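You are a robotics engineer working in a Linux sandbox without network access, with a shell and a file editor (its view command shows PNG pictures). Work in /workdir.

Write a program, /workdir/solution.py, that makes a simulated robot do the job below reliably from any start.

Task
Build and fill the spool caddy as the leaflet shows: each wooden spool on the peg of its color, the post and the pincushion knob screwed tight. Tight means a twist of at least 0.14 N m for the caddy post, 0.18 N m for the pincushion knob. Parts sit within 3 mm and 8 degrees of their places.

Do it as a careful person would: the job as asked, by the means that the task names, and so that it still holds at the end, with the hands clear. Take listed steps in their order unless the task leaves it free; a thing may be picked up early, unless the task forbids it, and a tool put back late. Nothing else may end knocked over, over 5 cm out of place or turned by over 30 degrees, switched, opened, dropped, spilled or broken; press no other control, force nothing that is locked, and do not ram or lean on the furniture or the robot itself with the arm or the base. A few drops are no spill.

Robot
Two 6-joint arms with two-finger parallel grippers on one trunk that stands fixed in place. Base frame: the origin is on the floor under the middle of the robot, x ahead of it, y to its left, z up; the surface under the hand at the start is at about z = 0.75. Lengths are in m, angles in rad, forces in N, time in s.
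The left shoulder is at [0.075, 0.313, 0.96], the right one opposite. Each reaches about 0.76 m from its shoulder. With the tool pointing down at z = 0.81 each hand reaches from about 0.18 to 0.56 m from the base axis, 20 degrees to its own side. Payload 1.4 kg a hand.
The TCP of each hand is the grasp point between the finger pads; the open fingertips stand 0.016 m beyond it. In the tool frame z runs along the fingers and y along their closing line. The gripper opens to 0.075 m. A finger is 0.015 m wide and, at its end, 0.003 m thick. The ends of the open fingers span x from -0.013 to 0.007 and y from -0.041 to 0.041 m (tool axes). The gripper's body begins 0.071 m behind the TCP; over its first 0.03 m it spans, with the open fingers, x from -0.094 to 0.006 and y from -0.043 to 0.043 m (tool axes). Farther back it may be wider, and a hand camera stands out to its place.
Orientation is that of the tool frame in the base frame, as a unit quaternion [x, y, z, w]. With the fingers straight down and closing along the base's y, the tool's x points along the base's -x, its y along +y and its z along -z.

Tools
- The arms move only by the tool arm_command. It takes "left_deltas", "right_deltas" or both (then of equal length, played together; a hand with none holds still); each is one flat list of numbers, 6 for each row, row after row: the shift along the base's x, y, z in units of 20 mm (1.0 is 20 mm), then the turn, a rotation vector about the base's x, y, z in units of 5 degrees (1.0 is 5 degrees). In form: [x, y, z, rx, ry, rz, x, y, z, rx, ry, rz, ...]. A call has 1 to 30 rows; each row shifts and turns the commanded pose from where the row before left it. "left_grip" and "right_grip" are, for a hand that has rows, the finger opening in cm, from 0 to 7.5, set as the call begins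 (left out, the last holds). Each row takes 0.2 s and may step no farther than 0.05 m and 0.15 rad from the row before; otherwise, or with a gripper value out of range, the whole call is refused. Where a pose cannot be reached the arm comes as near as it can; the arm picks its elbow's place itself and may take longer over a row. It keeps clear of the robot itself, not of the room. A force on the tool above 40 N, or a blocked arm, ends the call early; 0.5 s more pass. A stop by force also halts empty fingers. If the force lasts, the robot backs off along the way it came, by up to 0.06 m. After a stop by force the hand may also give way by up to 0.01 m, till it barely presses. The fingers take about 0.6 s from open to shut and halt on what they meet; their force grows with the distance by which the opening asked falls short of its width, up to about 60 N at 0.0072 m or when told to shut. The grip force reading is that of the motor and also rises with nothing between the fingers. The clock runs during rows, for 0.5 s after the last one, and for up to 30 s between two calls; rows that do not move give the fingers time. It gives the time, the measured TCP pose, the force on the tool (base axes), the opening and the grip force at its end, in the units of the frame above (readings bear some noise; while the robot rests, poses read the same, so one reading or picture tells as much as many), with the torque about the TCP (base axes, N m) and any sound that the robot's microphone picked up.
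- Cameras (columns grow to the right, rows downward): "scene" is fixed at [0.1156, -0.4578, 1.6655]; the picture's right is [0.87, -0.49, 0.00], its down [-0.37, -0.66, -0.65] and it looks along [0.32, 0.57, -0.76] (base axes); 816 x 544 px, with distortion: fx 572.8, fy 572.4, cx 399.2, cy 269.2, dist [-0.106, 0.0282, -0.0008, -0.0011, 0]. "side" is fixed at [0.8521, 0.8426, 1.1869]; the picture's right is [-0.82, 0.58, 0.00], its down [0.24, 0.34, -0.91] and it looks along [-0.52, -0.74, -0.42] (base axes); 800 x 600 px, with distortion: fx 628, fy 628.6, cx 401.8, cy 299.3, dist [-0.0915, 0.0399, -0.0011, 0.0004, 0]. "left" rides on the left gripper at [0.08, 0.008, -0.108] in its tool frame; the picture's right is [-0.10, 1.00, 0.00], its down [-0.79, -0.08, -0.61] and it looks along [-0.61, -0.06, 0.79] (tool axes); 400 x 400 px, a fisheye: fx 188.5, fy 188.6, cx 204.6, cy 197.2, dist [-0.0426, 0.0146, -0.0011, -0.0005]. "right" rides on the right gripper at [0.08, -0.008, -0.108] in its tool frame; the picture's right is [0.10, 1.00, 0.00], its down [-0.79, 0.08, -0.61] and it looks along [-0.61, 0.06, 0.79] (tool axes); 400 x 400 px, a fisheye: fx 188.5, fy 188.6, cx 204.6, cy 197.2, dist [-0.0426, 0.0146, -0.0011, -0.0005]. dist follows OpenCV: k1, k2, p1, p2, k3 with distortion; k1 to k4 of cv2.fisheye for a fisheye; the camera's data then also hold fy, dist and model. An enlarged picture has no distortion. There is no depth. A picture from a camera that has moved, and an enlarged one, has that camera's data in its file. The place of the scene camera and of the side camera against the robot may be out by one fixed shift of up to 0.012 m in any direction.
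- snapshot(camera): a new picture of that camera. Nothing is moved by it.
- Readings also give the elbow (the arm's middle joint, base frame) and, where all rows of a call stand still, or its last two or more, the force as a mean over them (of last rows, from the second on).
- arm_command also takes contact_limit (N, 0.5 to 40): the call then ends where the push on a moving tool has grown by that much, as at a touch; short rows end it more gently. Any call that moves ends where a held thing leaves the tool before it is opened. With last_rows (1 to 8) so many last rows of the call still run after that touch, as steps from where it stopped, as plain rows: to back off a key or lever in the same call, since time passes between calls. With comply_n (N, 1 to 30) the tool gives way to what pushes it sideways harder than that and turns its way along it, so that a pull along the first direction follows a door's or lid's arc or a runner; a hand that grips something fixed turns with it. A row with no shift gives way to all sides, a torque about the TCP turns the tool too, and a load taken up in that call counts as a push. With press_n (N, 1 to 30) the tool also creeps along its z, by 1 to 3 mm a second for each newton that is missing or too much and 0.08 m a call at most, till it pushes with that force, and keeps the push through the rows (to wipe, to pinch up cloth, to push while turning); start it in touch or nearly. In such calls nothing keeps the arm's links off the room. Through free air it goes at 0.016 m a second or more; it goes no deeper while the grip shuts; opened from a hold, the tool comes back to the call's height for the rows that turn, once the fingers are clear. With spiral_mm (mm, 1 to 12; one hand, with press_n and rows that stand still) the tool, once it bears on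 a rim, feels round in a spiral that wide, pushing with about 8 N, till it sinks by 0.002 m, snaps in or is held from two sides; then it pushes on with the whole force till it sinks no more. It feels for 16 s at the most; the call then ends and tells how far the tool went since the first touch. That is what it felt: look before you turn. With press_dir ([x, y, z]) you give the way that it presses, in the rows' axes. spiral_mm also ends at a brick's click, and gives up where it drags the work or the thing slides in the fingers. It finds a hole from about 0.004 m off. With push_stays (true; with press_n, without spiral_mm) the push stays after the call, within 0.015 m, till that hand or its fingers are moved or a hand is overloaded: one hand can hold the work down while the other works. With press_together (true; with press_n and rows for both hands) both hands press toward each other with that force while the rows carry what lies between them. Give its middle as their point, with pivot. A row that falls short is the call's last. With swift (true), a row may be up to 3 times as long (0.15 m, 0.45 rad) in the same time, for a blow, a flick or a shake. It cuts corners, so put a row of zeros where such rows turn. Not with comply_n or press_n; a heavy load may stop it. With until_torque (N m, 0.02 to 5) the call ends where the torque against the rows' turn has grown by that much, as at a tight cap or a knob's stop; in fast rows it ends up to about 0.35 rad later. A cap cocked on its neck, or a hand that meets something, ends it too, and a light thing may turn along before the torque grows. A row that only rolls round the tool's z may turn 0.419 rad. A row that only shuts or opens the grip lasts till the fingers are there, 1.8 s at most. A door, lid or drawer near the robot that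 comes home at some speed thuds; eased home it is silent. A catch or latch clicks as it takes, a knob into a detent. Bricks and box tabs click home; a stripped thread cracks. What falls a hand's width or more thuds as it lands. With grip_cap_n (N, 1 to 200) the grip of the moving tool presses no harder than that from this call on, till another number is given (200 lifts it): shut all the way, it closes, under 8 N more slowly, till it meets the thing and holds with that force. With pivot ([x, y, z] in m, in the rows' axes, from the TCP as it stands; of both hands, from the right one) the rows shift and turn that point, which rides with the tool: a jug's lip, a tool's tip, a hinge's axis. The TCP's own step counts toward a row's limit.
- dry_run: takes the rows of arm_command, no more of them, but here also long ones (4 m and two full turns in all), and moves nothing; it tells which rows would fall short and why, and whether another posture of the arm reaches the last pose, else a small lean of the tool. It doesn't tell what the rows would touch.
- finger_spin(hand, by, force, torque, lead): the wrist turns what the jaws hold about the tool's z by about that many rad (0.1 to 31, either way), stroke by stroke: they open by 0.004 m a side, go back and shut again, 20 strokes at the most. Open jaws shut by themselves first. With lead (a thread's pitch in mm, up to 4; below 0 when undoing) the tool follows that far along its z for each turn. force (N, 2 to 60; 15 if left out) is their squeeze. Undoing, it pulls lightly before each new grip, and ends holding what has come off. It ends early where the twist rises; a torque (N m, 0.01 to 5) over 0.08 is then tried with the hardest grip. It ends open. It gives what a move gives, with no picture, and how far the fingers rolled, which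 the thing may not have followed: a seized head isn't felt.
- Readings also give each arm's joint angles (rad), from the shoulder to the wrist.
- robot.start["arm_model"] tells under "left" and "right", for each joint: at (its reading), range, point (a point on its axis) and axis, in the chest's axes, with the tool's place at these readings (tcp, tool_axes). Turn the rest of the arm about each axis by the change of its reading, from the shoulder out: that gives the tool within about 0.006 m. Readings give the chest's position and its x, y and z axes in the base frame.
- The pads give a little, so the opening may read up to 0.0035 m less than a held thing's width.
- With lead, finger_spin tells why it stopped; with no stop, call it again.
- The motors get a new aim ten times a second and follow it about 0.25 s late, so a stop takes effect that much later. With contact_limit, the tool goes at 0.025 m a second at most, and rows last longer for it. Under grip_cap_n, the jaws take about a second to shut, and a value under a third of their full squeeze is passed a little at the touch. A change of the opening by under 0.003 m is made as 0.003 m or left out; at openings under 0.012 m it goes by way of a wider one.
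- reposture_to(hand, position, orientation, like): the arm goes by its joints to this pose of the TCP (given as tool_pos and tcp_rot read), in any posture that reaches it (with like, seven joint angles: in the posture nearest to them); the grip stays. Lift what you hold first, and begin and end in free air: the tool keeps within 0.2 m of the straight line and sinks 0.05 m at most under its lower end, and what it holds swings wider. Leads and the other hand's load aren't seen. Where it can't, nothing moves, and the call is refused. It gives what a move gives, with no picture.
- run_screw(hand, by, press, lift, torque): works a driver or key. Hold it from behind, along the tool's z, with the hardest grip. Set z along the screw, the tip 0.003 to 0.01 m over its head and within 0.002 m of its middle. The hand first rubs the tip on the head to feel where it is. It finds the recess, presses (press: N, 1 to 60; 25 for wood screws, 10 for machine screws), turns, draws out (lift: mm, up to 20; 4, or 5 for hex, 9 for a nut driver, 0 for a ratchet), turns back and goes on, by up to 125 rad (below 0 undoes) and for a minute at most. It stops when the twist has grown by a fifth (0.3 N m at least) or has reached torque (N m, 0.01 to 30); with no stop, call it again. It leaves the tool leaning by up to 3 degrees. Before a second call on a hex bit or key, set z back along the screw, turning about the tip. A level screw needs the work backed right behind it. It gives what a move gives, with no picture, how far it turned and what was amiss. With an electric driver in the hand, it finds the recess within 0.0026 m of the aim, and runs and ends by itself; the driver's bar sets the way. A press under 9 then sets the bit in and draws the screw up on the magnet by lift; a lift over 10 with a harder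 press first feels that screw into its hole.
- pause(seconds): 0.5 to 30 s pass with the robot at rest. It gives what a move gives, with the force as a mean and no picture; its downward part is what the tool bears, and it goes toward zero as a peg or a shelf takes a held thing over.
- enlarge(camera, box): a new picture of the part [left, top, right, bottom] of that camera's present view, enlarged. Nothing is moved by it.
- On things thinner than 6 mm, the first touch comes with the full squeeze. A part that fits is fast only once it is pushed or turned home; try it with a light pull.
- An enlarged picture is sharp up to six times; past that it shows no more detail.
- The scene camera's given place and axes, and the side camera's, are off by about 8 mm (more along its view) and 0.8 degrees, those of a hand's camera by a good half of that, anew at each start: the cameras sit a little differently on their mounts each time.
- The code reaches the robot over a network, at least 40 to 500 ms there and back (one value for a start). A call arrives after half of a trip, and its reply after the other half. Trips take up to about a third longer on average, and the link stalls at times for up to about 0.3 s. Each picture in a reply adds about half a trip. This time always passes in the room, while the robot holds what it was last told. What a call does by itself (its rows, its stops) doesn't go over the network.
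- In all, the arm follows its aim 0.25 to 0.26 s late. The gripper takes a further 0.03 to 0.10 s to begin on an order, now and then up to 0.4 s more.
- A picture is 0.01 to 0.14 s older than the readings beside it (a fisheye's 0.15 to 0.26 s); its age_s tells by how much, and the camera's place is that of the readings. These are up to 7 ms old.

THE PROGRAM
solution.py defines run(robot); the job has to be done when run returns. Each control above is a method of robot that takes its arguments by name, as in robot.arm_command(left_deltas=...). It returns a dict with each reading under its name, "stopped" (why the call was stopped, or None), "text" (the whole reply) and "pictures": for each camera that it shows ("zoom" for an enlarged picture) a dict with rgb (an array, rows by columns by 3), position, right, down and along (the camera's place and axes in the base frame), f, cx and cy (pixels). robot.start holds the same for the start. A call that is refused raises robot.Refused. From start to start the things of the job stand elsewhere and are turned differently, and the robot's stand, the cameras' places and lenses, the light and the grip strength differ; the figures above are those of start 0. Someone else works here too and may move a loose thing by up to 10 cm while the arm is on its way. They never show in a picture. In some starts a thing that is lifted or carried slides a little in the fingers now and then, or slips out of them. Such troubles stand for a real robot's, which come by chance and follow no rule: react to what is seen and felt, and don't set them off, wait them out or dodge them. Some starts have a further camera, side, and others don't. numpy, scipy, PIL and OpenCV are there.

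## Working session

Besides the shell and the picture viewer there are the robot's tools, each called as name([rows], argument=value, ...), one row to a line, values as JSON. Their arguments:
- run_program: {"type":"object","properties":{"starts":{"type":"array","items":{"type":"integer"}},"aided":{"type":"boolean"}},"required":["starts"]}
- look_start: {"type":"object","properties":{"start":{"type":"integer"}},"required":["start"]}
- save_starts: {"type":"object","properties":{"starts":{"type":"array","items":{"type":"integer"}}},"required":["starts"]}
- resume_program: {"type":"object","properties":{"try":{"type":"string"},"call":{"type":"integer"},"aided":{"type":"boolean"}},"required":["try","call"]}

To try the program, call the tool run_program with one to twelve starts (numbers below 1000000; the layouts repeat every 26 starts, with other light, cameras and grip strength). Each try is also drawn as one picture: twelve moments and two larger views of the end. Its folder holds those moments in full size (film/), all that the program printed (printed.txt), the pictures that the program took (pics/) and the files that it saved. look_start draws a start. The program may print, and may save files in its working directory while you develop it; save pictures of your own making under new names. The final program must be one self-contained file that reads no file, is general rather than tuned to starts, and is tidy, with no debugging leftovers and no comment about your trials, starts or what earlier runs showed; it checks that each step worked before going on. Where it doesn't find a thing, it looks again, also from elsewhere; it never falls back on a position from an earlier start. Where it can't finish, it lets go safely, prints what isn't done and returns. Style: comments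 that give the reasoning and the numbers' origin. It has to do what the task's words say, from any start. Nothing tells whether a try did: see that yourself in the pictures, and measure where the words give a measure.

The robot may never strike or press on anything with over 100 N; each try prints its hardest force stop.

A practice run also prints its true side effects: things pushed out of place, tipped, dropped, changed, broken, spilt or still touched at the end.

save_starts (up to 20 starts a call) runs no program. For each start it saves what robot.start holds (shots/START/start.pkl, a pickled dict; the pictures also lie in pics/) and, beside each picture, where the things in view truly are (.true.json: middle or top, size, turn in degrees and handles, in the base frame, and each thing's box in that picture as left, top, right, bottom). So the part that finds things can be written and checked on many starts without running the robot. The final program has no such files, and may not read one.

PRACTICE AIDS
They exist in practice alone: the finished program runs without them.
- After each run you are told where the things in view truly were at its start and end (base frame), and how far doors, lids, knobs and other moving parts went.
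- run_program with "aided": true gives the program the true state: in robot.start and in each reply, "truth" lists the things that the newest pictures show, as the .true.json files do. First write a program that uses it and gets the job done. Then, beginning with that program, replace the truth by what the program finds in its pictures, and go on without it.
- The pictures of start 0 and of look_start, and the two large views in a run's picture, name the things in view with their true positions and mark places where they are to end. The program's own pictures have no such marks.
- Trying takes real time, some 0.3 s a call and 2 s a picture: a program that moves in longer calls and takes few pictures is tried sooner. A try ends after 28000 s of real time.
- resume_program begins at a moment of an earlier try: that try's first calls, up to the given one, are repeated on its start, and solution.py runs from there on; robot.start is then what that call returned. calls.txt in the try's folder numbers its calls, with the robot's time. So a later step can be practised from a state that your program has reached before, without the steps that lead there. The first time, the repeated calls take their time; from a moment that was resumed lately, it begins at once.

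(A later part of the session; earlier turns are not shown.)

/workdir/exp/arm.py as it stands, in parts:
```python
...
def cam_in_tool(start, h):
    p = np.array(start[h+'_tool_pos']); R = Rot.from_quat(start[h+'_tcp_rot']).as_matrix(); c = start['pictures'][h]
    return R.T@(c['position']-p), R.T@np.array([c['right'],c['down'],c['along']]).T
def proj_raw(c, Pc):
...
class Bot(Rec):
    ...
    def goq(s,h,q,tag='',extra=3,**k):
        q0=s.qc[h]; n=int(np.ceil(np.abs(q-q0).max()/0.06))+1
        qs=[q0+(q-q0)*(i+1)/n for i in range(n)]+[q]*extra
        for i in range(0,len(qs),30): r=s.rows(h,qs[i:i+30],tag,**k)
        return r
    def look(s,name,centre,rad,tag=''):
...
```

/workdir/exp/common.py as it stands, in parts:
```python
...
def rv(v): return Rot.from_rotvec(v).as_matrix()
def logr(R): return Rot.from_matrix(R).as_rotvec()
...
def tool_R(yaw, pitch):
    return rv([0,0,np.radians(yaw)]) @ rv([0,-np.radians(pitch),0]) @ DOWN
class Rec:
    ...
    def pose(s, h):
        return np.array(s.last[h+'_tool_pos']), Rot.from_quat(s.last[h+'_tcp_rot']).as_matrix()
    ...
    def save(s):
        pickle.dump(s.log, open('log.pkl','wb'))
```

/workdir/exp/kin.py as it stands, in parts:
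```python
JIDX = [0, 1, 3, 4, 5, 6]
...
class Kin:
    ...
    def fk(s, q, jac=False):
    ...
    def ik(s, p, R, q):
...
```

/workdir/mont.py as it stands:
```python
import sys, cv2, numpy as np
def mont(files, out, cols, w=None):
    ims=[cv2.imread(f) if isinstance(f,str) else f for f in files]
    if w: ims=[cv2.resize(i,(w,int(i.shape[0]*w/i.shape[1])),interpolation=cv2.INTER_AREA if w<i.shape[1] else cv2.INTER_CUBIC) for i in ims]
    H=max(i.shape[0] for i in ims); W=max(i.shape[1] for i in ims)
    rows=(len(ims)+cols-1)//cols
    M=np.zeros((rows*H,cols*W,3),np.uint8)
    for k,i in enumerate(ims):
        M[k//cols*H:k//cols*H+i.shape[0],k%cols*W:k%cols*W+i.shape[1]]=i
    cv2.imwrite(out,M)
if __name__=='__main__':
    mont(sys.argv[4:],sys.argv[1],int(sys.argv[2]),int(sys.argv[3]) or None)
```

View /workdir/v/a.png

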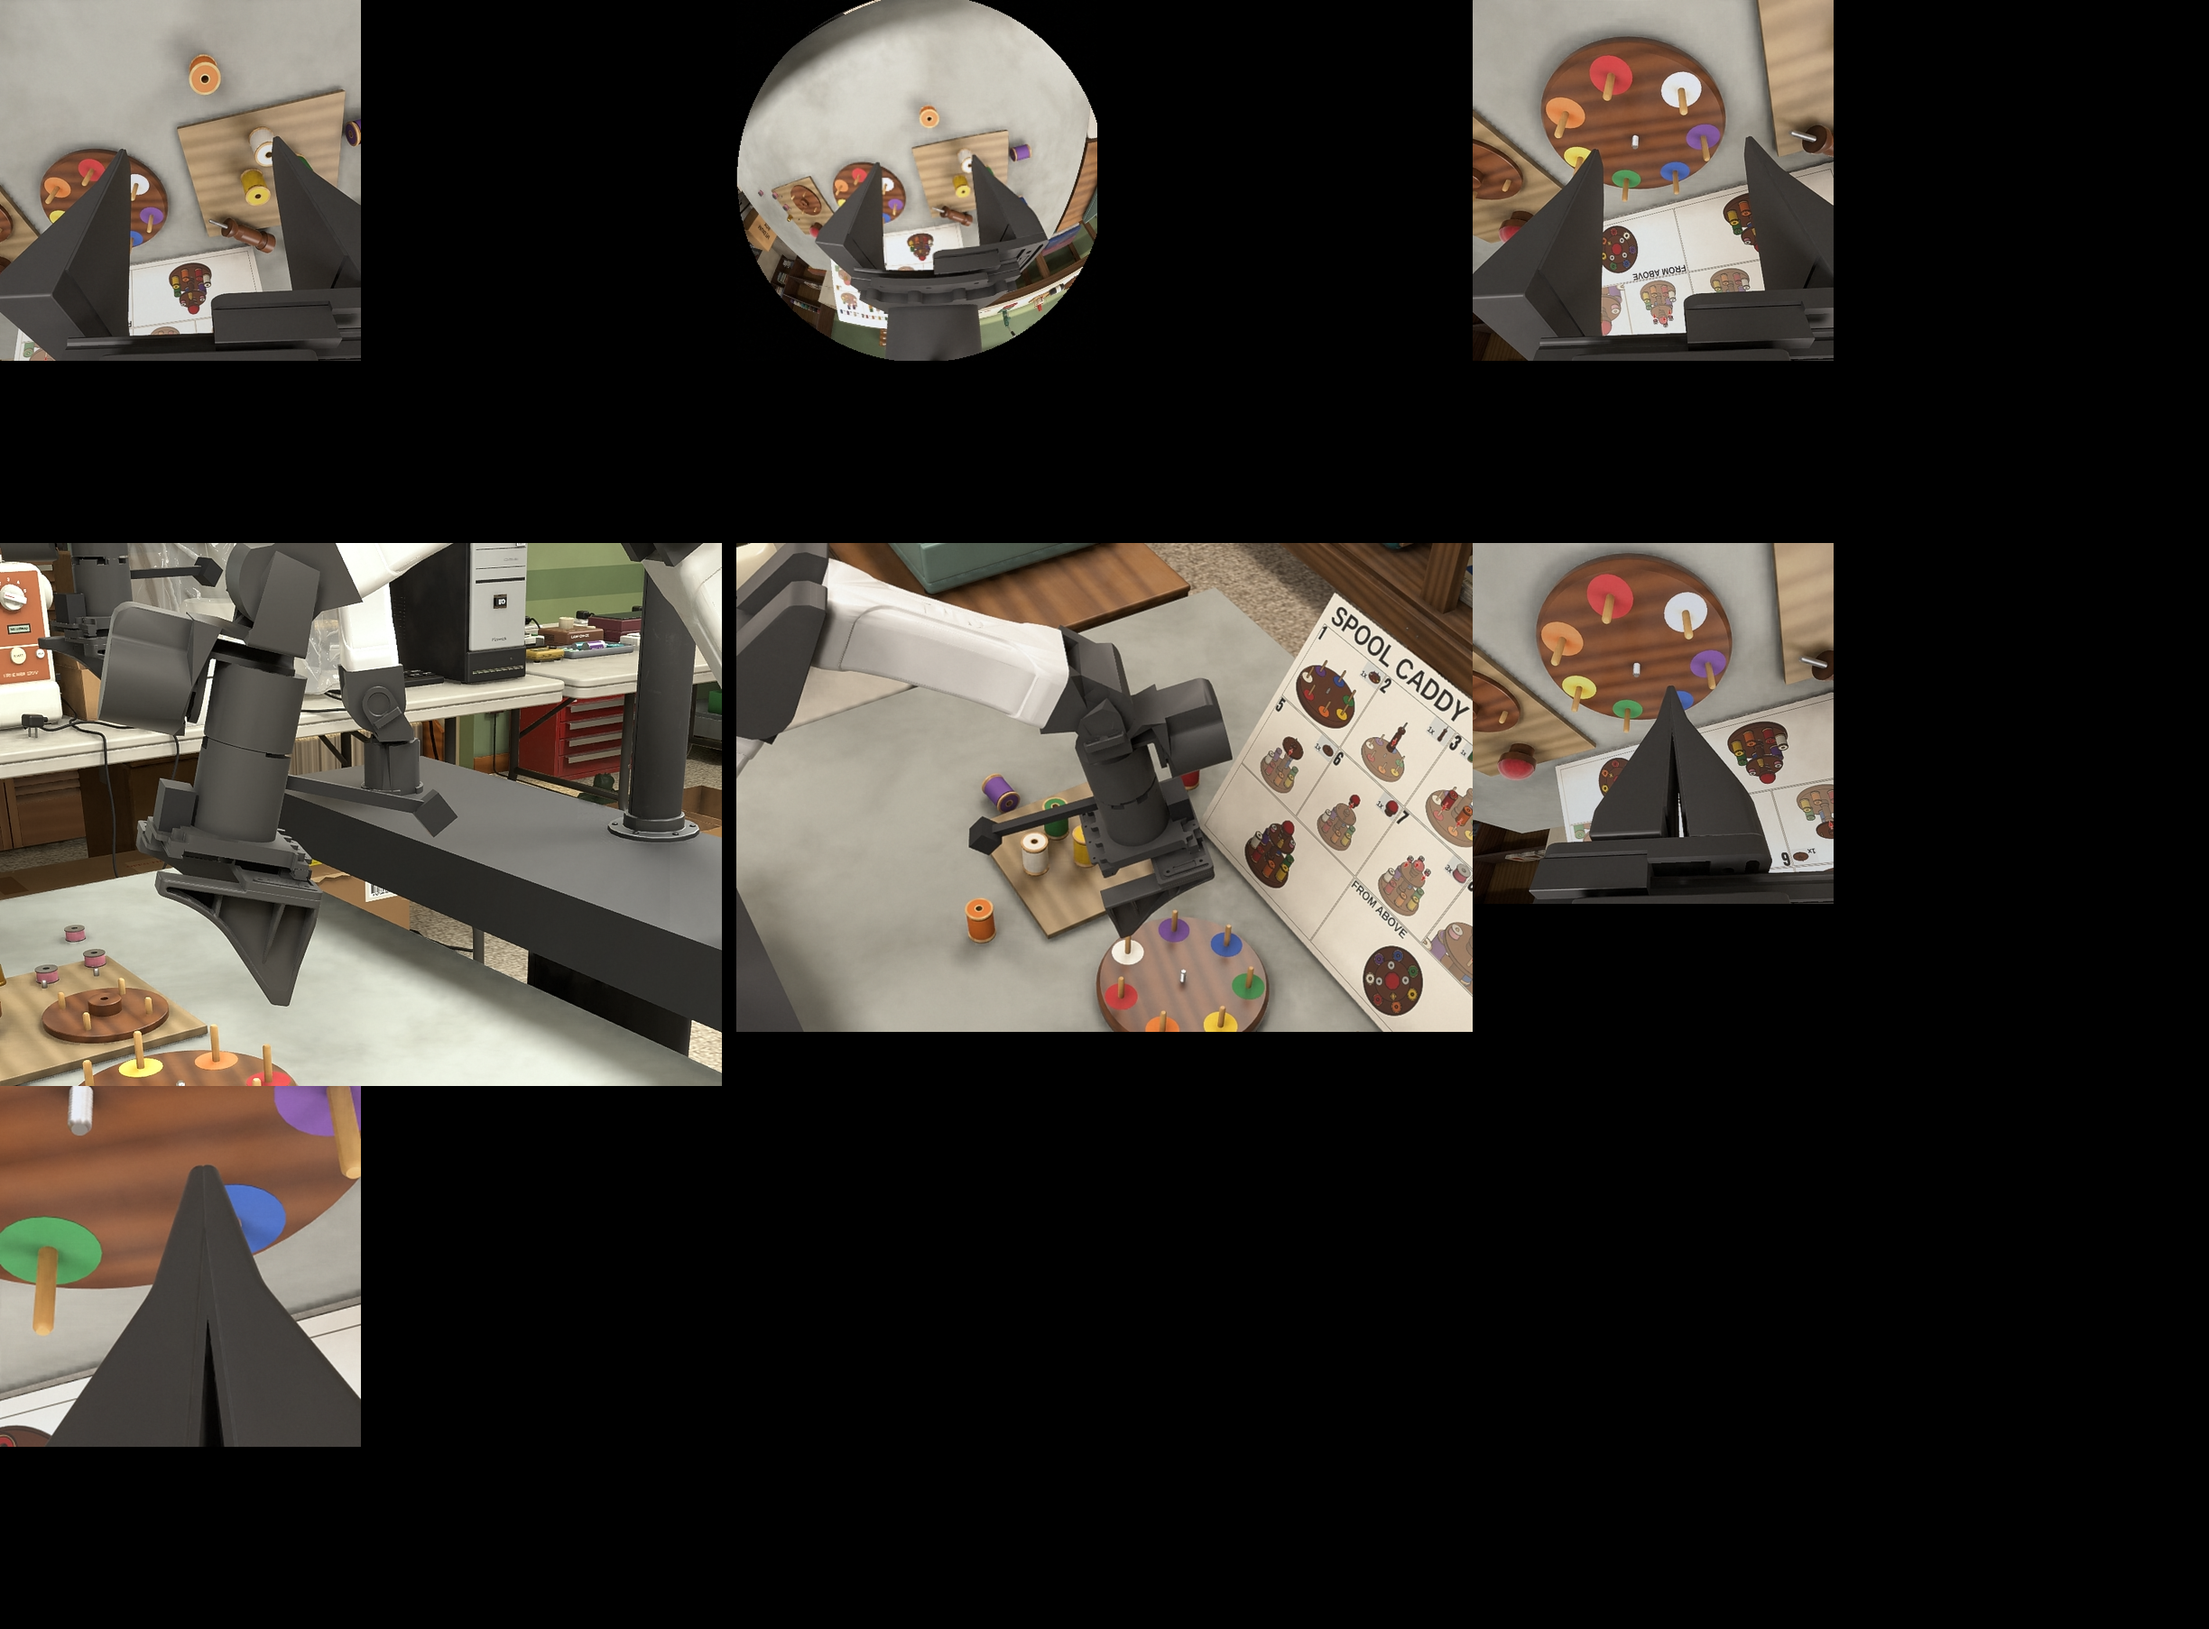

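```bash
cd /workdir; cat > exp/vis.py <<'EOF'
import cv2
class Shape:
    """lathes: list of (x, y, [(r, z, material), ...]) in mm; the material is that of the segment that ends at the point."""
    def __init__(s, lathes):
        seg=[]; mats=[]; circ=[]
        for x,y,prof in lathes:
            k0=len(seg)
            for a,b in zip(prof[:-1],prof[1:]):
                seg.append((x,y,a[0],a[1],b[0],b[1])); mats.append(b[2])
            for i,p in enumerate(prof):
                if p[0]>0: circ.append((x,y,p[0],p[1],k0+i-1 if i else -1,k0+i if i<len(prof)-1 else -1))
        s.seg=np.array(seg)*1e-3; s.mats=mats
        d=s.seg[:,4:6]-s.seg[:,2:4]; s.len=np.hypot(*d.T); s.nrm=np.c_[d[:,1],-d[:,0]]/s.len[:,None]
        s.circ=np.array(circ)[:,:4]*1e-3; s.adj=np.array(circ)[:,4:].astype(int)
    def cast(s, o, D):
        """distance (in units of D) and segment of the first hit of the rays o + t D"""
        x,y,r0,z0,r1,z1=s.seg.T
        ox=o[0]-x; oy=o[1]-y; dx,dy,dz=D[:,0:1],D[:,1:2],D[:,2:3]
        flat=np.abs(z1-z0)<1e-7
        k=(r1-r0)/np.where(flat,1,z1-z0); rr=r0+k*(o[2]-z0)
        a=dx*dx+dy*dy-(k*dz)**2; b=ox*dx+oy*dy-rr*k*dz; c=ox*ox+oy*oy-rr*rr
        with np.errstate(all='ignore'):
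            root=np.sqrt(b*b-a*c); best=np.full(a.shape,np.inf)
            for t in ((-b-root)/a,(-b+root)/a):
                u=(o[2]+t*dz-z0)/(z1-z0)
                best=np.where((u>=0)&(u<=1)&(t>0)&(t<best)&~flat,t,best)
            t=(z0-o[2])/dz; r=np.hypot(ox+t*dx,oy+t*dy)
            best=np.where(flat&(t>0)&((r-r0)*(r-r1)<=0),t,best)
        i=best.argmin(1); t=best[np.arange(len(D)),i]
        return t,np.where(np.isfinite(t),i,-1)
    def edges(s, o, step):
        """points and tangents of the visible edges for an eye at o"""
        P=[];T=[];W=[];ID=[]
        for ci,((x,y,r,z),(i,j)) in enumerate(zip(s.circ,s.adj)):
            n=int(np.clip(2*np.pi*r/step,10,90)); a=(np.arange(n)+0.5)*2*np.pi/n; c,sn=np.cos(a),np.sin(a)
            p=np.c_[x+r*c,y+r*sn,np.full(n,z)]; v=o-p; vr=v[:,0]*c+v[:,1]*sn
            f=[vr*s.nrm[m,0]+v[:,2]*s.nrm[m,1]>0 for m in (i,j) if m>=0]
            if len(f)==1: keep=f[0]; w=np.ones(n)
            else:
                sil=f[0]^f[1]; sharp=s.mats[i]!=s.mats[j] ; crease=s.nrm[i]@s.nrm[j]<0.5
                keep=sil|(f[0]&f[1]&(sharp|crease)); w=np.where(sil|sharp,1,0.3)
            P.append(p[keep]);T.append(np.c_[-sn,c,0*c][keep]);W.append(w[keep]);ID.append(np.full(keep.sum(),ci))
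        for si,((x,y,r0,z0,r1,z1),(nr,nz),L) in enumerate(zip(s.seg,s.nrm,s.len)):
            if nr<0.05: continue
            d=np.hypot(o[0]-x,o[1]-y); c=(r0-nz/nr*(o[2]-z0))/d
            if abs(c)>=1: continue
            n=max(1,int(round(L/step))); u=(np.arange(n)+0.5)/n
            for a in np.arctan2(o[1]-y,o[0]-x)+np.array([-1,1])*np.arccos(c):
                e=np.array([np.cos(a),np.sin(a)]); r=r0+u*(r1-r0)
                P.append(np.c_[x+r*e[0],y+r*e[1],z0+u*(z1-z0)]); T.append(np.tile(np.r_[(r1-r0)*e,z1-z0]/L,(n,1))); W.append(np.full(n,min(1,L/step))); ID.append(np.full(n,1000+si))
        P=np.vstack(P);T=np.vstack(T);W=np.concatenate(W);ID=np.concatenate(ID)
        t,_=s.cast(o,P-o); keep=(1-t)*np.linalg.norm(P-o,axis=1)<0.0006
        return P[keep],T[keep],W[keep],ID[keep]
class View:
    def __init__(s, pic, R=None, t=None):
        s.rgb=pic['rgb']; s.f=pic['f']; s.c=np.array([pic['cx'],pic['cy']])
        s.R=Rot.from_matrix(np.array([pic['right'],pic['down'],pic['along']]).T).as_matrix() if R is None else R
        s.t=np.array(pic['position']) if t is None else t
        s.img=cv2.GaussianBlur(s.rgb.astype(np.float32),(0,0),0.7); s.h,s.w=s.rgb.shape[:2]; s.mask=None
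    def proj(s,P):
        Q=(P-s.t)@s.R; return s.f*Q[...,:2]/Q[...,2:]+s.c
    def rays(s,uv):
        return np.c_[(uv-s.c)/s.f,np.ones(len(uv))]@s.R.T
    def sample(s,uv,img=None):
        uv=uv.astype(np.float32)
        return cv2.remap(s.img if img is None else img,uv[...,0],uv[...,1],cv2.INTER_LINEAR,borderMode=cv2.BORDER_REPLICATE)
def measure(v,shape,R,p,reach,step_px=6):
    """world points, image normals, offsets to the nearest strong edge, weights"""
    o=(v.t-p)@R
    P,T,W,ID=shape.edges(o,step_px*np.linalg.norm(o)/v.f)
    P=P@R.T+p; T=T@R.T
    uv=v.proj(P); tn=v.proj(P+1e-4*T)-uv; tn/=np.linalg.norm(tn,axis=1)[:,None]+1e-12; n=np.c_[-tn[:,1],tn[:,0]]
    ok=(uv[:,0]>3)&(uv[:,1]>3)&(uv[:,0]<v.w-4)&(uv[:,1]<v.h-4)
    if v.mask is not None: ok&=v.sample(uv[None],v.mask)[0]<0.5
    P,uv,n,tn,W,ID=P[ok],uv[ok],n[ok],tn[ok],W[ok],ID[ok]
    if len(P)==0: return P,n,W,W,ID,uv
    ss=np.arange(-reach-1,reach+1.01,0.5)
    prof=sum(v.sample(uv[:,None]+ss[None,:,None]*n[:,None]+k*tn[:,None]) for k in (-1.5,0,1.5))/3
    g=np.linalg.norm(prof[:,2:]-prof[:,:-2],axis=2); ss=ss[1:-1]
    peak=(g[:,1:-1]>=g[:,2:])&(g[:,1:-1]>g[:,:-2])
    sc=np.where(peak,np.minimum(g[:,1:-1],25)*np.exp(-0.5*(ss[1:-1]/(0.6*reach))**2),0)
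    i=sc.argmax(1)+1; k=np.arange(len(P)); a,b,c=g[k,i-1],g[k,i],g[k,i+1]
    off=ss[i]+0.25*np.clip((a-c)/np.minimum(a-2*b+c,-1e-6),-1,1)
    W=W*np.clip((b-3)/12,0,1)*(sc.max(1)>0)
    return P,n,off,W,ID,uv
def jac(v,P,n,p):
    Q=(P-v.t)@v.R
    g=np.c_[n,-(n*Q[:,:2]).sum(1)/Q[:,2]]*(v.f/Q[:,2:])@v.R.T
    return np.c_[g,np.cross(P-p,g)]
def fit(v,shape,R,p,reaches=(12,8,5,3,2,2),sig=(0.01,0.1)):
    for reach in reaches:
        P,n,off,W,ID,uv=measure(v,shape,R,p,reach); J=jac(v,P,n,p); x=np.zeros(6)
        for it in range(6):
            e=off-J@x; sc=max(0.35,reach*0.5*0.6**it); w=W/(1+(e/sc)**2)
            H=J.T@(J*w[:,None])+np.diag([sig[0]**-2]*3+[sig[1]**-2]*3)
            x=np.linalg.solve(H,J.T@(w*off))
        p=p+x[:3]; R=rv(x[3:])@R
    e=off-J@x
    return R,p,(W*(np.abs(e)<0.8)).sum()/max(len(W),1),(e,W,ID,uv)
def draw(v,items,k=2):
    im=cv2.resize(v.rgb[...,::-1],None,fx=k,fy=k,interpolation=cv2.INTER_CUBIC)
    for shape,R,p in items:
        o=(v.t-p)@R; P=shape.edges(o,5*np.linalg.norm(o)/v.f)[0]
        for u in v.proj(P@R.T+p): cv2.circle(im,tuple(np.round(((u+0.5)*k-0.5)*16).astype(int).tolist()),14,(255,255,0),-1,cv2.LINE_AA,4)
    return im
COLS=['green','blue','purple','white','red','orange','yellow']
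def base_shape(ring=68,disc=16.5,top=20,pr=3,ph=30,R=88,sr=3,sh=14,ch=1.0):
    L=[(0,0,[(0,0),(R,0,'w'),(R,top,'w'),(0,top,'w')]),(0,0,[(sr,top),(sr,top+sh-ch,'s'),(sr-ch,top+sh,'s'),(0,top+sh,'s')])]
    for i,c in enumerate(COLS):
        a=np.pi/2+2*np.pi*i/7
        L.append((ring*np.cos(a),ring*np.sin(a),[(disc,top+0.1),(pr,top+0.1,c),(pr,top+ph-ch,'p'),(pr-ch,top+ph,'p'),(0,top+ph,'p')]))
    return Shape(L)
EOF
cat > t2.py <<'EOF'
for f in ('common','kin','arm','vis'): exec(open(f'exp/{f}.py').read())
from mont import mont
for s in (0,4,6):
    log=pickle.load(open(f'runs/005_start{s}/log.pkl','rb'))
    r=log[0][3]; v=View(r['pictures']['zoom']); b=[t for t in r['truth'] if t['name']=='caddy base'][0]
    hsv=cv2.cvtColor(v.rgb,cv2.COLOR_RGB2HSV)
    out=[]
    for name,lo,hi in (('green',50,80),('blue',100,118),('purple',128,150),('yellow',22,30)):
        m=((hsv[...,0]>=lo)&(hsv[...,0]<=hi)&(hsv[...,1]>90)).astype(np.uint8)
        n,l,st,cen=cv2.connectedComponentsWithStats(m); i=1+st[1:,4].argmax()
        d=v.rays(cen[i:i+1])[0]; out.append(v.t+d*(0.77-v.t[2])/d[2])
    out=np.array(out)[:,:2]; c=np.linalg.lstsq(np.c_[2*out,np.ones(4)],(out**2).sum(1),rcond=None)[0]
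    print(b['centre'],b['yaw'],c[:2],np.linalg.norm(out-c[:2],axis=1),np.degrees(np.arctan2(*(out-c[:2]).T[::-1]))-b['yaw'])
EOF
python3 t2.py
```

```text
[0.523, 0.092, 0.775] -101.0 [0.5179 0.0963] [0.0661 0.0662 0.0661 0.0662] [ 64.5171 116.0282 167.5515  12.6889]
[0.521, 0.018, 0.775] -92.0 [0.5243 0.0133] [0.066  0.0661 0.066  0.0661] [ 65.1208 116.4704 167.6788  13.5498]
[0.525, 0.09, 0.775] -90.0 [0.5403 0.0739] [0.0659 0.0663 0.066  0.0662] [ 64.4445 115.8207 166.5721  12.7627]
```

```bash
cd /workdir; python3 - <<'EOF'
import re
s=open('exp/vis.py').read()
s=s.replace("COLS=['green','blue','purple','white','red','orange','yellow']","COLS=['red','orange','yellow','green','blue','purple','white']").replace("ring=68","ring=66").replace("a=np.pi/2+2*np.pi*i/7","a=-np.pi/2+2*np.pi*i/7")
open('exp/vis.py','w').write(s)
EOF
cat > t3.py <<'EOF'
for f in ('common','kin','arm','vis'): exec(open(f'exp/{f}.py').read())
from mont import mont
import itertools
def blobs(v):
    hsv=cv2.cvtColor(v.rgb,cv2.COLOR_RGB2HSV); H=hsv[...,0].astype(int); S=hsv[...,1]; V=hsv[...,2]
    ms={'green':(H>=50)&(H<=85)&(S>70),'blue':(H>=100)&(H<=118)&(S>80),'purple':(H>=124)&(H<=152)&(S>60),'yellow':(H>=22)&(H<=33)&(S>120)&(V>150),'red':((H<=3)|(H>=174))&(S>130)&(V>150),'orange':(H>=8)&(H<=16)&(S>140)&(V>200)}
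    return {k:m.astype(np.float32) for k,m in ms.items()}
def coarse(v,R,p):
    ms=blobs(v); acc=0; uvs={}
    for k,m in ms.items():
        a=-np.pi/2+2*np.pi*COLS.index(k)/7; P=p+R@[0.066*np.cos(a),0.066*np.sin(a),0.02]
        uv=v.proj(P); rad=v.f*0.012/np.linalg.norm(P-v.t); b=cv2.GaussianBlur(m,(0,0),rad*0.7); uvs[k]=(P,uv,b,rad)
        g=np.stack(np.meshgrid(np.arange(-70,71,2),np.arange(-70,71,2)),-1); acc=acc+v.sample(uv+g,b)
    i=np.unravel_index(acc.argmax(),acc.shape); sh=g[i]
    d=np.linalg.norm(p-v.t); a=v.rays(v.proj(p)[None])[0]; b=v.rays((v.proj(p)+sh)[None])[0]
    w=np.cross(a/np.linalg.norm(a),b/np.linalg.norm(b))
    return rv(w)@R, v.t+rv(w)@(p-v.t)
if __name__=='__main__':
  sh=base_shape(); res={}; ims=[]
  for s in (0,4,6):
    log=pickle.load(open(f'runs/005_start{s}/log.pkl','rb'))
    b=[t for t in log[0][3]['truth'] if t['name']=='caddy base'][0]
    R0=rv([0,0,np.radians(b['yaw'])]); p0=np.array(b['centre'][:2]+[0.75]); res[s]=[]; qc=None
    for name,tag,kw,r,dt in log:
        if 'qc' in r: qc=r['qc']
        if name!='enlarge': continue
        v=View(r['pictures']['zoom']); R,p=coarse(v,R0,p0)
        R,p,q,_=fit(v,sh,R,p,reaches=(12,10,8,6,5,3,2,2))
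        res[s].append(dict(cam=kw['camera'],pic=r['pictures']['zoom'],R=R,p=p,q=q,last=r['last'],R0=R0,p0=p0,qc=qc))
        if s==0 and len(ims)<7: ims.append(draw(v,[(sh,R,p)],1.3))
    print(np.round([x['q'] for x in res[s]],2))
  pickle.dump(res,open('cal.pkl','wb')); mont(ims[2:5],'v/a.png',3)
EOF
time python3 t3.py
```

```text
[0.78 0.81 0.68 0.62 0.68 0.69 0.65 0.33 0.59 0.66 0.59 0.48 0.44 0.69 0.56 0.75 0.72 0.68 0.61 0.76 0.69 0.59 0.42 0.66 0.67 0.7  0.48 0.57 0.68 0.67 0.69 0.67 0.73 0.58 0.69 0.68 0.68 0.72 0.62
 0.62 0.62 0.66 0.68 0.63 0.61 0.67 0.67 0.69 0.66 0.69 0.53 0.62 0.63 0.62 0.69 0.66 0.65 0.66 0.68 0.63 0.68 0.64 0.67 0.67 0.64 0.68 0.62 0.65 0.66 0.64 0.59 0.67 0.64 0.66]
[0.8  0.8  0.65 0.6  0.63 0.66 0.61 0.49 0.65 0.67 0.5  0.65 0.67 0.68 0.67 0.61 0.7  0.77 0.66 0.64 0.46 0.66 0.64 0.68 0.62 0.68 0.65 0.56 0.64 0.69 0.64 0.65 0.67 0.64 0.7  0.65 0.67 0.42 0.61
 0.63 0.61 0.63 0.59 0.48 0.52 0.56 0.61 0.62 0.66 0.62 0.61 0.62 0.6  0.52 0.6  0.6  0.6  0.65 0.63 0.61 0.63 0.62 0.66 0.65 0.64 0.61 0.66 0.64 0.62 0.61 0.62 0.65 0.64 0.69]
[0.8  0.61 0.65 0.59 0.63 0.63 0.62 0.42 0.64 0.64 0.56 0.35 0.52 0.66 0.65 0.73 0.67 0.61 0.65 0.77 0.64 0.62 0.49 0.67 0.62 0.66 0.54 0.67 0.68 0.59 0.66 0.6  0.67 0.65 0.67 0.57 0.66 0.67 0.63
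 0.63 0.63 0.65 0.67 0.61 0.54 0.68 0.65 0.67 0.63 0.66 0.44 0.62 0.59 0.62 0.66 0.65 0.64 0.66 0.65 0.61 0.65 0.61 0.63 0.69 0.64 0.65 0.62 0.63 0.66 0.64 0.54 0.65 0.64 0.62]
real	0m15.169s
user	0m14.793s
sys	0m0.542s
```

View /workdir/v/a.png

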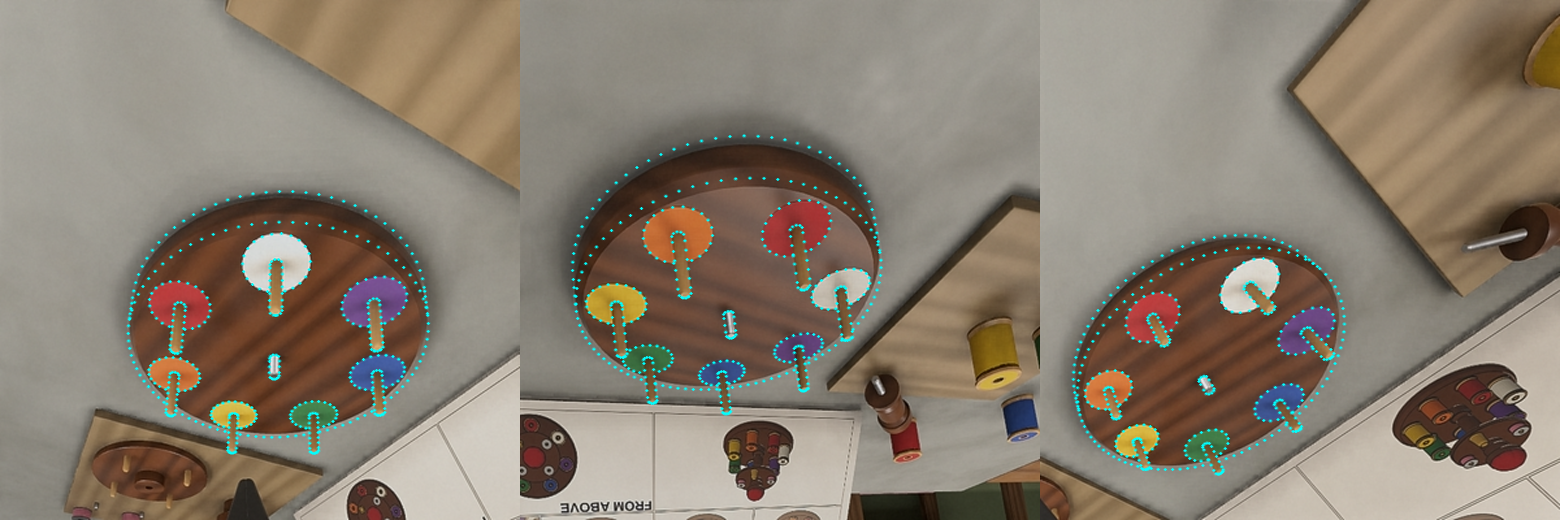

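```bash
cd /workdir; cat > shapecal.py <<'EOF'
for f in ('common','kin','arm','vis'): exec(open(f'exp/{f}.py').read())
def shapecal(fn, par, free, obs, reaches=(6,4,3,2,2), verbose=True):
    """obs: list of [view,R,p]; poses free per view"""
    par=dict(par)
    for reach in reaches:
        sh=fn(**par); ds=[]
        for k in free:
            s2=fn(**{**par,k:par[k]+0.01}); ds.append(((s2.circ-sh.circ)/0.01,(s2.seg-sh.seg)/0.01))
        blocks=[]
        for o in obs:
            v,R,p=o; P,n,off,W,ID,uv=measure(v,sh,R,p,reach); J=jac(v,P,n,p); Pl=(P-p)@R; g=J[:,:3]@R
            isc=ID<1000; ci=np.where(isc,ID,0); si=np.where(isc,0,ID-1000)
            ctr=np.where(isc[:,None],sh.circ[ci,:2],sh.seg[si,:2]); e=Pl[:,:2]-ctr; e/=np.linalg.norm(e,axis=1)[:,None]
            u=np.clip((Pl[:,2]-sh.seg[si,3])/(sh.seg[si,5]-sh.seg[si,3]+1e-12),0,1)[:,None]
            K=[]
            for dc,dg in ds:
                d=np.where(isc[:,None],dc[ci],np.c_[dg[si,:2],dg[si,2:4]*(1-u)+dg[si,4:6]*u])
                K.append((g[:,:2]*(d[:,:2]+d[:,2:3]*e)).sum(1)+g[:,2]*d[:,3])
            blocks.append([J,np.array(K).T,off,W,np.zeros(6)])
        y=np.zeros(len(free))
        for it in range(6):
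            S=np.eye(len(free))*1.0; b=np.zeros(len(free)); keep=[]
            for J,K,off,W,x in blocks:
                e=off-J@x-K@y; w=W/(1+(e/max(0.5,reach*0.5*0.6**it))**2)
                A=np.linalg.inv(J.T@(J*w[:,None])+np.diag([1e4]*3+[100]*3)); B=J.T@(K*w[:,None]); c=J.T@(w*off)
                S+=K.T@(K*w[:,None])-B.T@A@B; b+=K.T@(w*off)-B.T@A@c; keep.append((A,B,c))
            y=np.linalg.solve(S,b)
            for bl,(A,B,c) in zip(blocks,keep): bl[4]=A@(c-B@y)
        for k,d in zip(free,y): par[k]=float(par[k]+d)
        for o,bl in zip(obs,blocks): o[2]=o[2]+bl[4][:3]; o[1]=rv(bl[4][3:])@o[1]
        e=np.concatenate([bl[2]-bl[0]@bl[4]-bl[1]@y for bl in blocks]); W=np.concatenate([bl[3] for bl in blocks])
    if verbose: print({k:round(par[k],2) for k in par},'inl',round((W*(abs(e)<0.8)).sum()/W.sum(),3),'med',round(np.median(abs(e[W>0.5])),3))
    return par
def base2(ring=66,disc=16.5,dz=0.1,pr=3,ph=30,pc=1,pt=2,R0=85,R1=88,R2=88,R3=85,z0=0,z1=3,z2=17,sr=3,sh=14,sc=1,st=2):
    top=20
    L=[(0,0,[(0,z0),(R0,z0,'w'),(R1,z1,'w'),(R2,z2,'w'),(R3,top,'w'),(0,top,'t')]),(0,0,[(sr,top),(sr,top+sh-sc,'s'),(st,top+sh,'s'),(0,top+sh,'s')])]
    for i,c in enumerate(COLS):
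        a=-np.pi/2+2*np.pi*i/7
        L.append((ring*np.cos(a),ring*np.sin(a),[(disc,top+dz),(pr,top+dz,c),(pr,top+ph-pc,'p'),(pt,top+ph,'p'),(0,top+ph,'p')]))
    return Shape(L)
if __name__=='__main__':
    import inspect
    res=pickle.load(open('cal.pkl','rb'))
    par={k:p.default for k,p in inspect.signature(base2).parameters.items()}
    for s in res:
        L=[x for x in res[s] if x['q']>0.55]
        obs=[[View(x['pic']),x['R'],x['p']] for x in L]
        p2=shapecal(base2,par,[k for k in par if k not in('ring','dz','pc','sc')],obs)
        for x,o in zip(L,obs): x['R'],x['p']=o[1:]
        res[s]=L
    pickle.dump(res,open('cal2.pkl','wb'))
EOF
python3 shapecal.py
cat > t4.py <<'EOF'
for f in ('common','kin','arm','vis'): exec(open(f'exp/{f}.py').read())
from scipy.optimize import least_squares
res=pickle.load(open('cal2.pkl','rb'))
def grav(k,q):
    p,R,J,P,A=k.fk(q,True)
    pts=[((P[1]+P[2])/2,1.47,2),((P[2]+P[3])/2,0.98,3),((P[3]+P[4])/2,0.47,4),((P[4]+P[5])/2,0.4,5),(p+R@[-0.045,0,-0.09],0.7,6)]
    return np.array([sum(m*A[i]@np.cross(c-P[i],[0,0,-9.81]) for c,m,n in pts if n>i) for i in range(6)])
for s in res:
    st=pickle.load(open(f'shots/{s}/start.pkl','rb'))
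    for h in ('left','right'):
        k=Kin(st,h); ct,cR=cam_in_tool(st,h); D=[]
        for x in res[s]:
            if x['cam']!=h: continue
            v=View(x['pic']); Rw=x['R0']@x['R'].T; Rt=Rw@v.R; tt=x['p0']+Rw@(v.t-x['p'])
            Rm=v.R@cR.T; pm=v.t-Rm@ct
            q=k.ik(pm,Rm,np.array(x['last'][h+'_joint angles'])[JIDX])[0]
            Rtool=Rt@cR.T; ptool=tt-Rtool@ct
            D.append((q,Rt,tt,grav(k,q),np.sign(x['qc'][-1]-x['qc'][0]),ptool-pm,np.degrees(logr(Rtool@Rm.T))))
        print(s,h,len(D),'raw TCP err mean',np.mean([d[5] for d in D],0)*1000,'sd',np.std([d[5] for d in D],0)*1000,'rot',np.mean([d[6] for d in D],0),np.std([d[6] for d in D],0))
        def resid(x,mode):
            out=[]
            for q,Rt,tt,g,sg,_,_ in D:
                dq=x[:6].copy()
                if mode>0: dq+=x[15:21]*g
                if mode>1: dq+=x[21:27]*sg
                p,R=k.fk(q+dq); p=p+x[12:15]
                Rc=R@cR@rv(x[9:12]); tc=p+R@(ct+x[6:9]); B=x0b
                out.append(np.r_[(tc+Rc@(Rt.T@(B-tt))-B)/0.0005,logr(Rc@Rt.T)/0.003])
            return np.r_[np.ravel(out),x/np.r_[[0.05]*6,[0.004]*3,[0.01]*3,[0.003]*3,[0.02]*6,[0.01]*6]]
        x0b=res[s][0]['p0']+[0,0,0.02]
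        for mode in (0,1,2):
            r=least_squares(resid,np.zeros(27),args=(mode,),loss='soft_l1'); e=r.fun[:-27].reshape(-1,6)
            print('  mode',mode,'rms mm',np.round(e[:,:3].std(0)*0.5,2),'deg',np.round(np.degrees(e[:,3:].std(0)*0.003),2))
        x=r.x*1000; print('    off',x[:6].round(0),'cam',x[6:9].round(1),x[9:12].round(0),'base',x[12:15].round(1),'g',x[15:21].round(1),'bl',x[21:].round(1))
EOF
python3 t4.py
```

```text
{'ring': 66, 'disc': 16.44, 'dz': 0.1, 'pr': 2.94, 'ph': 29.36, 'pc': 1, 'pt': 2.48, 'R0': 81.12, 'R1': 87.41, 'R2': 87.77, 'R3': 83.96, 'z0': -1.91, 'z1': 3.54, 'z2': 13.46, 'sr': 2.48, 'sh': 13.82, 'sc': 1, 'st': 1.88} inl 0.952 med 0.131
{'ring': 66, 'disc': 16.46, 'dz': 0.1, 'pr': 2.92, 'ph': 29.32, 'pc': 1, 'pt': 2.46, 'R0': 81.65, 'R1': 87.35, 'R2': 87.74, 'R3': 83.94, 'z0': -1.47, 'z1': 3.46, 'z2': 13.41, 'sr': 2.3, 'sh': 13.79, 'sc': 1, 'st': 1.91} inl 0.941 med 0.149
{'ring': 66, 'disc': 16.49, 'dz': 0.1, 'pr': 2.91, 'ph': 29.31, 'pc': 1, 'pt': 2.42, 'R0': 81.67, 'R1': 87.3, 'R2': 87.73, 'R3': 83.93, 'z0': -1.38, 'z1': 3.37, 'z2': 13.29, 'sr': 2.45, 'sh': 13.72, 'sc': 1, 'st': 2.0} inl 0.937 med 0.167
0 left 31 raw TCP err mean [  5.511    5.7312 -10.9896] sd [7.2813 7.7899 2.4018] rot [2.8961 3.1294 2.0429] [1.0313 1.5706 0.2773]
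  mode 0 rms mm [1.28 1.55 1.46] deg [0.26 0.23 0.18]
  mode 1 rms mm [0.81 1.37 1.2 ] deg [0.23 0.22 0.18]
  mode 2 rms mm [0.58 0.63 0.77] deg [0.23 0.18 0.12]
    off [  8. -25.  10.  70.  27.  45.] cam [-5.1 -4.5  5.3] [ 2. -3. -1.] base [19.4  1.3 -5.1] g [  0.    2.    0.6   2.5 -12.8  -0.1] bl [-3.7 -3.4 -1.3 -2.  -1.5 -1. ]
0 right 35 raw TCP err mean [-4.0245  0.3211 -4.0659] sd [2.51   2.3545 2.0264] rot [-1.1989 -0.6206  5.3393] [1.2886 1.5828 0.3717]
  mode 0 rms mm [0.97 1.22 1.52] deg [0.14 0.16 0.15]
  mode 1 rms mm [0.83 1.04 1.19] deg [0.16 0.11 0.17]
  mode 2 rms mm [0.39 0.65 0.85] deg [0.14 0.1  0.14]
    off [ -2. -14. -16. -11. -15. -98.] cam [ 3.4  2.5 -0.7] [ 9.  6. -1.] base [-0.3  1.7 -1.7] g [-0.   0.9  4.2  7.  13.6 -0.3] bl [-2.3 -1.3  0.4 -0.  -2.4 -0.3]
4 left 32 raw TCP err mean [ 0.4519  1.3065 -5.5739] sd [2.7447 2.1526 1.3544] rot [0.1814 0.0096 1.6701] [0.5188 0.8665 0.3756]
  mode 0 rms mm [0.97 1.74 1.59] deg [0.22 0.16 0.21]
  mode 1 rms mm [0.86 1.38 1.27] deg [0.23 0.22 0.21]
  mode 2 rms mm [0.53 0.64 1.15] deg [0.19 0.15 0.13]
    off [ 13. -27.  24.   2.  11.  45.] cam [-0.2 -2.1  1.2] [-4. -2. -2.] base [ 7.2  5.  -4.3] g [ 0.   1.8 -1.2  3.5 -4.8 -0.1] bl [-3.3 -2.2 -0.4 -0.4 -0.9 -2.1]
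4 right 33 raw TCP err mean [-5.4102  0.5899 -2.5271] sd [3.3397 2.8698 3.0578] rot [ 1.2731  1.6756 -0.9134] [0.388  0.3384 0.5884]
  mode 0 rms mm [0.9  1.09 1.3 ] deg [0.18 0.21 0.18]
  mode 1 rms mm [0.71 1.04 1.11] deg [0.16 0.17 0.19]
  mode 2 rms mm [0.45 0.56 1.06] deg [0.16 0.15 0.15]
    off [-21. -11.   6.  -7. -38.   9.] cam [ 1.1  4.8 -1.4] [ 2.  3. -0.] base [-1.4  1.3 -0.6] g [ 0.   0.7  1.6  8.4 12.   0.2] bl [-2.4 -1.1 -1.1 -0.2 -2.1  0.7]
6 left 31 raw TCP err mean [ 0.763  -5.842  -1.4363] sd [4.4378 2.6125 1.7964] rot [-0.3453 -1.2847 -0.9414] [0.2853 0.4296 0.1905]
  mode 0 rms mm [0.99 1.32 0.97] deg [0.15 0.18 0.18]
  mode 1 rms mm [0.65 1.14 0.6 ] deg [0.16 0.15 0.17]
  mode 2 rms mm [0.45 0.4  0.48] deg [0.14 0.13 0.07]
    off [ -4. -21.   5. -16.  -1. -17.] cam [-2.2 -5.8  2.2] [-9. -5.  0.] base [-2.7 -1.2 -3.1] g [ 0.   1.3 -0.1  5.4 -2.  -0.1] bl [-3.2 -0.8 -0.  -0.5 -1.5 -1.1]
6 right 33 raw TCP err mean [  7.7919  -9.196  -16.8169] sd [5.5869 7.0299 2.7473] rot [-0.8549  4.0476 -1.9747] [0.5216 0.9006 0.5655]
  mode 0 rms mm [1.03 1.27 1.65] deg [0.15 0.17 0.14]
  mode 1 rms mm [0.83 1.06 1.32] deg [0.17 0.1  0.16]
  mode 2 rms mm [0.45 0.73 0.97] deg [0.16 0.1  0.14]
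    off [ -8. -11. -10.  55. -26.  38.] cam [-6.1 -1.5 13.5] [-3.  1.  4.] base [13.1 -4.4 -3.7] g [-0.   0.8  3.  10.  16.5  0.2] bl [-2.3 -1.5  0.3  0.1 -1.8 -0. ]
```

```bash
cd /workdir; cat > exp/e3.py <<'EOF'
def run(robot):
    c = Bot(robot); rng=np.random.default_rng(2)
    TT=robot.start['truth']
    B=np.array([t for t in TT if t['name']=='caddy base'][0]['centre'])
    c.look('scene',B,0.1,'base'); c.look('side',B,0.1,'base')
    for h,names in (('left',['orange','purple','post','green']),('right',['tier','knob','thimble','bobbin'])):
        k=c.kin[h]; home=c.qc[h].copy(); sg=1 if h=='left' else -1
        q,ok=k.ik(np.array([0.27,sg*0.22,0.83]),tool_R(0,10),home)
        c.goq(h,k.ik(np.array([0.27,sg*0.22,0.93]),tool_R(0,10),home)[0]); c.goq(h,q)
        for g in (7.5,5,3,1.5,0):
            c.goq(h,q,extra=6,**{h+'_grip':g})
            p,R=c.pose(h)
            c.look(h,p+R@[0,0,-0.01],0.06,'fing'); 
            if g in(0,1.5): c.look(h,p+R@[0,0,0.0],0.025,'fing')
        if h=='left':
            for yaw in (-100,-55,-10,35,80):
                q,ok=k.ik(np.array([0.4,0.15,0.92]),tool_R(yaw,0),home); c.goq(h,q,extra=6,left_grip=7.5 if yaw in(-10,80) else 2.0)
                p,R=c.pose(h); c.look('side',p+R@[-0.02,0,-0.05],0.11,'grip'); c.look('side',p+R@[-0.02,0,-0.03],0.05,'grip')
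        c.goq(h,k.ik(np.array([0.3,sg*0.22,0.93]),tool_R(0,10),home)[0],**{h+'_grip':0})
        for nm in names:
            t=[t for t in TT if nm in t['name']][0]; X=np.array(t['centre']); n=0; tries=0
            while n<8 and tries<20000:
                tries+=1
                p=X+[rng.uniform(-0.1,0.1),rng.uniform(-0.1,0.1),0]; p[2]=rng.uniform(0.84,0.88)
                az=np.degrees(np.arctan2(p[1]-k.pt[0,1],p[0]-k.pt[0,0]))
                R=tool_R(az+rng.uniform(-105,105),rng.uniform(-20,60))
                tc=p+R@c.cam[h][0]; Pc=(X-tc)@(R@c.cam[h][1]); d=np.linalg.norm(Pc)
                if Pc[2]/d<0.85 or Pc[1]/Pc[2]>-0.25 or tc[2]<0.85 or d>0.19: continue
                body=p+R@[-0.094,0,-0.08]
                if max(body[0],tc[0],p[0])>0.61 or body[2]<0.86: continue
                q,ok=k.ik(p,R,[np.radians(az)*k.ax[0,2],0.5,1.5,1.0,1.57,0])
                if not ok or (q<k.lim[:,0]+0.1).any() or (q>k.lim[:,1]-0.1).any() or q[2]<0.6: continue
                up=np.array([0,-0.2,0,0,0,0])
                c.goq(h,c.qc[h]+up,extra=0); c.goq(h,q+up,extra=0)
                r=c.goq(h,q,'pose',extra=5)
                if r['stopped']: print(h,n,r['stopped']); c.save(); return
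                c.look(h,X,max(t['size'])*0.5+0.02,nm); n+=1
            c.look('side',X,max(t['size'])*0.5+0.02,nm); c.look('scene',X,max(t['size'])*0.5+0.02,nm)
        c.goq(h,c.qc[h]+up,extra=0); c.goq(h,home,'home')
    c.save()
EOF
cat exp/common.py exp/kin.py exp/arm.py exp/e3.py > solution.py
```

```text
(no output)
```

run_program(starts=[0], aided=true)

```text
start 0: the program ran to its end; ended at 700 s after 342 calls; force stops 0; side effects: none; picture: runs/006_start0/film.png
truly, at the start (base frame, m): caddy base middle [0.523, 0.092, 0.775], turned -101.0 degrees; green wooden spool middle [0.516, 0.353, 0.779], turned -168.0 degrees; white wooden spool middle [0.47, 0.315, 0.779], turned 180.0 degrees; red wooden spool middle [0.697, 0.357, 0.77], turned 95.0 degrees; purple wooden spool middle [0.486, 0.437, 0.764], turned 4.0 degrees; yellow wooden spool middle [0.525, 0.298, 0.779], turned -5.0 degrees; blue wooden spool middle [0.638, 0.457, 0.77], turned -156.0 degrees; orange wooden spool middle [0.379, 0.264, 0.77], turned -92.0 degrees; upper caddy tier middle [0.498, -0.105, 0.769], turned -90.0 degrees; pink-wound steel bobbin middle [0.454, -0.234, 0.765], turned -163.0 degrees; pink-wound steel bobbin middle [0.506, -0.221, 0.765], turned -90.0 degrees; pink-wound steel bobbin middle [0.433, -0.338, 0.756], turned 144.0 degrees; brass thimble middle [0.548, -0.241, 0.77], turned 180.0 degrees; caddy post middle [0.612, 0.27, 0.772], turned -32.0 degrees; pincushion knob middle [0.601, -0.133, 0.781], turned 55.0 degrees; spool board middle [0.53, 0.315, 0.754], turned -90.0 degrees
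truly, at the end (base frame, m): caddy base middle [0.523, 0.092, 0.775], turned -101.0 degrees; green wooden spool middle [0.516, 0.353, 0.779], turned -168.0 degrees; white wooden spool middle [0.47, 0.315, 0.779], turned 180.0 degrees; red wooden spool middle [0.697, 0.357, 0.77], turned 95.0 degrees; purple wooden spool middle [0.486, 0.437, 0.764], turned 4.0 degrees; yellow wooden spool middle [0.471, 0.267, 0.779], turned -5.0 degrees; blue wooden spool middle [0.638, 0.457, 0.77], turned -156.0 degrees; orange wooden spool middle [0.379, 0.264, 0.77], turned -92.0 degrees; upper caddy tier middle [0.498, -0.105, 0.769], turned -90.0 degrees; pink-wound steel bobbin middle [0.454, -0.234, 0.765], turned -163.0 degrees; pink-wound steel bobbin middle [0.506, -0.221, 0.765], turned -90.0 degrees; pink-wound steel bobbin middle [0.433, -0.338, 0.756], turned 144.0 degrees; brass thimble middle [0.548, -0.241, 0.77], turned 180.0 degrees; caddy post middle [0.612, 0.27, 0.772], turned -32.0 degrees; pincushion knob middle [0.601, -0.133, 0.781], turned 55.0 degrees; spool board middle [0.53, 0.315, 0.754], turned -90.0 degrees
```

```bash
cd /workdir; cat > t5.py <<'EOF'
import pickle,glob,cv2
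from mont import mont
log=pickle.load(open(sorted(glob.glob('runs/006*'))[-1]+'/log.pkl','rb'))
L=[(t,k['camera'],r['pictures']['zoom']['rgb'][...,::-1]) for n,t,k,r,d in log if n=='enlarge']
import collections; print(collections.Counter((t,c) for t,c,_ in L))
g=[i[:,100:700] for t,c,i in L if t=='grip']
mont([g[2],g[3],g[6],g[7],g[8],g[9]],'v/a.png',3,500)
f=[i for t,c,i in L if t=='fing']
mont([f[0],f[2],f[4],f[6]],'v/b.png',4)
EOF
python3 t5.py
```

```text
Counter({('grip', 'side'): 10, ('orange', 'left'): 8, ('purple', 'left'): 8, ('post', 'left'): 8, ('green', 'left'): 8, ('tier', 'right'): 8, ('knob', 'right'): 8, ('thimble', 'right'): 8, ('bobbin', 'right'): 8, ('fing', 'left'): 7, ('fing', 'right'): 7, ('base', 'scene'): 1, ('base', 'side'): 1, ('orange', 'side'): 1, ('orange', 'scene'): 1, ('purple', 'side'): 1, ('purple', 'scene'): 1, ('post', 'side'): 1, ('post', 'scene'): 1, ('green', 'side'): 1, ('green', 'scene'): 1, ('tier', 'side'): 1, ('tier', 'scene'): 1, ('knob', 'side'): 1, ('knob', 'scene'): 1, ('thimble', 'side'): 1, ('thimble', 'scene'): 1, ('bobbin', 'side'): 1, ('bobbin', 'scene'): 1})
```

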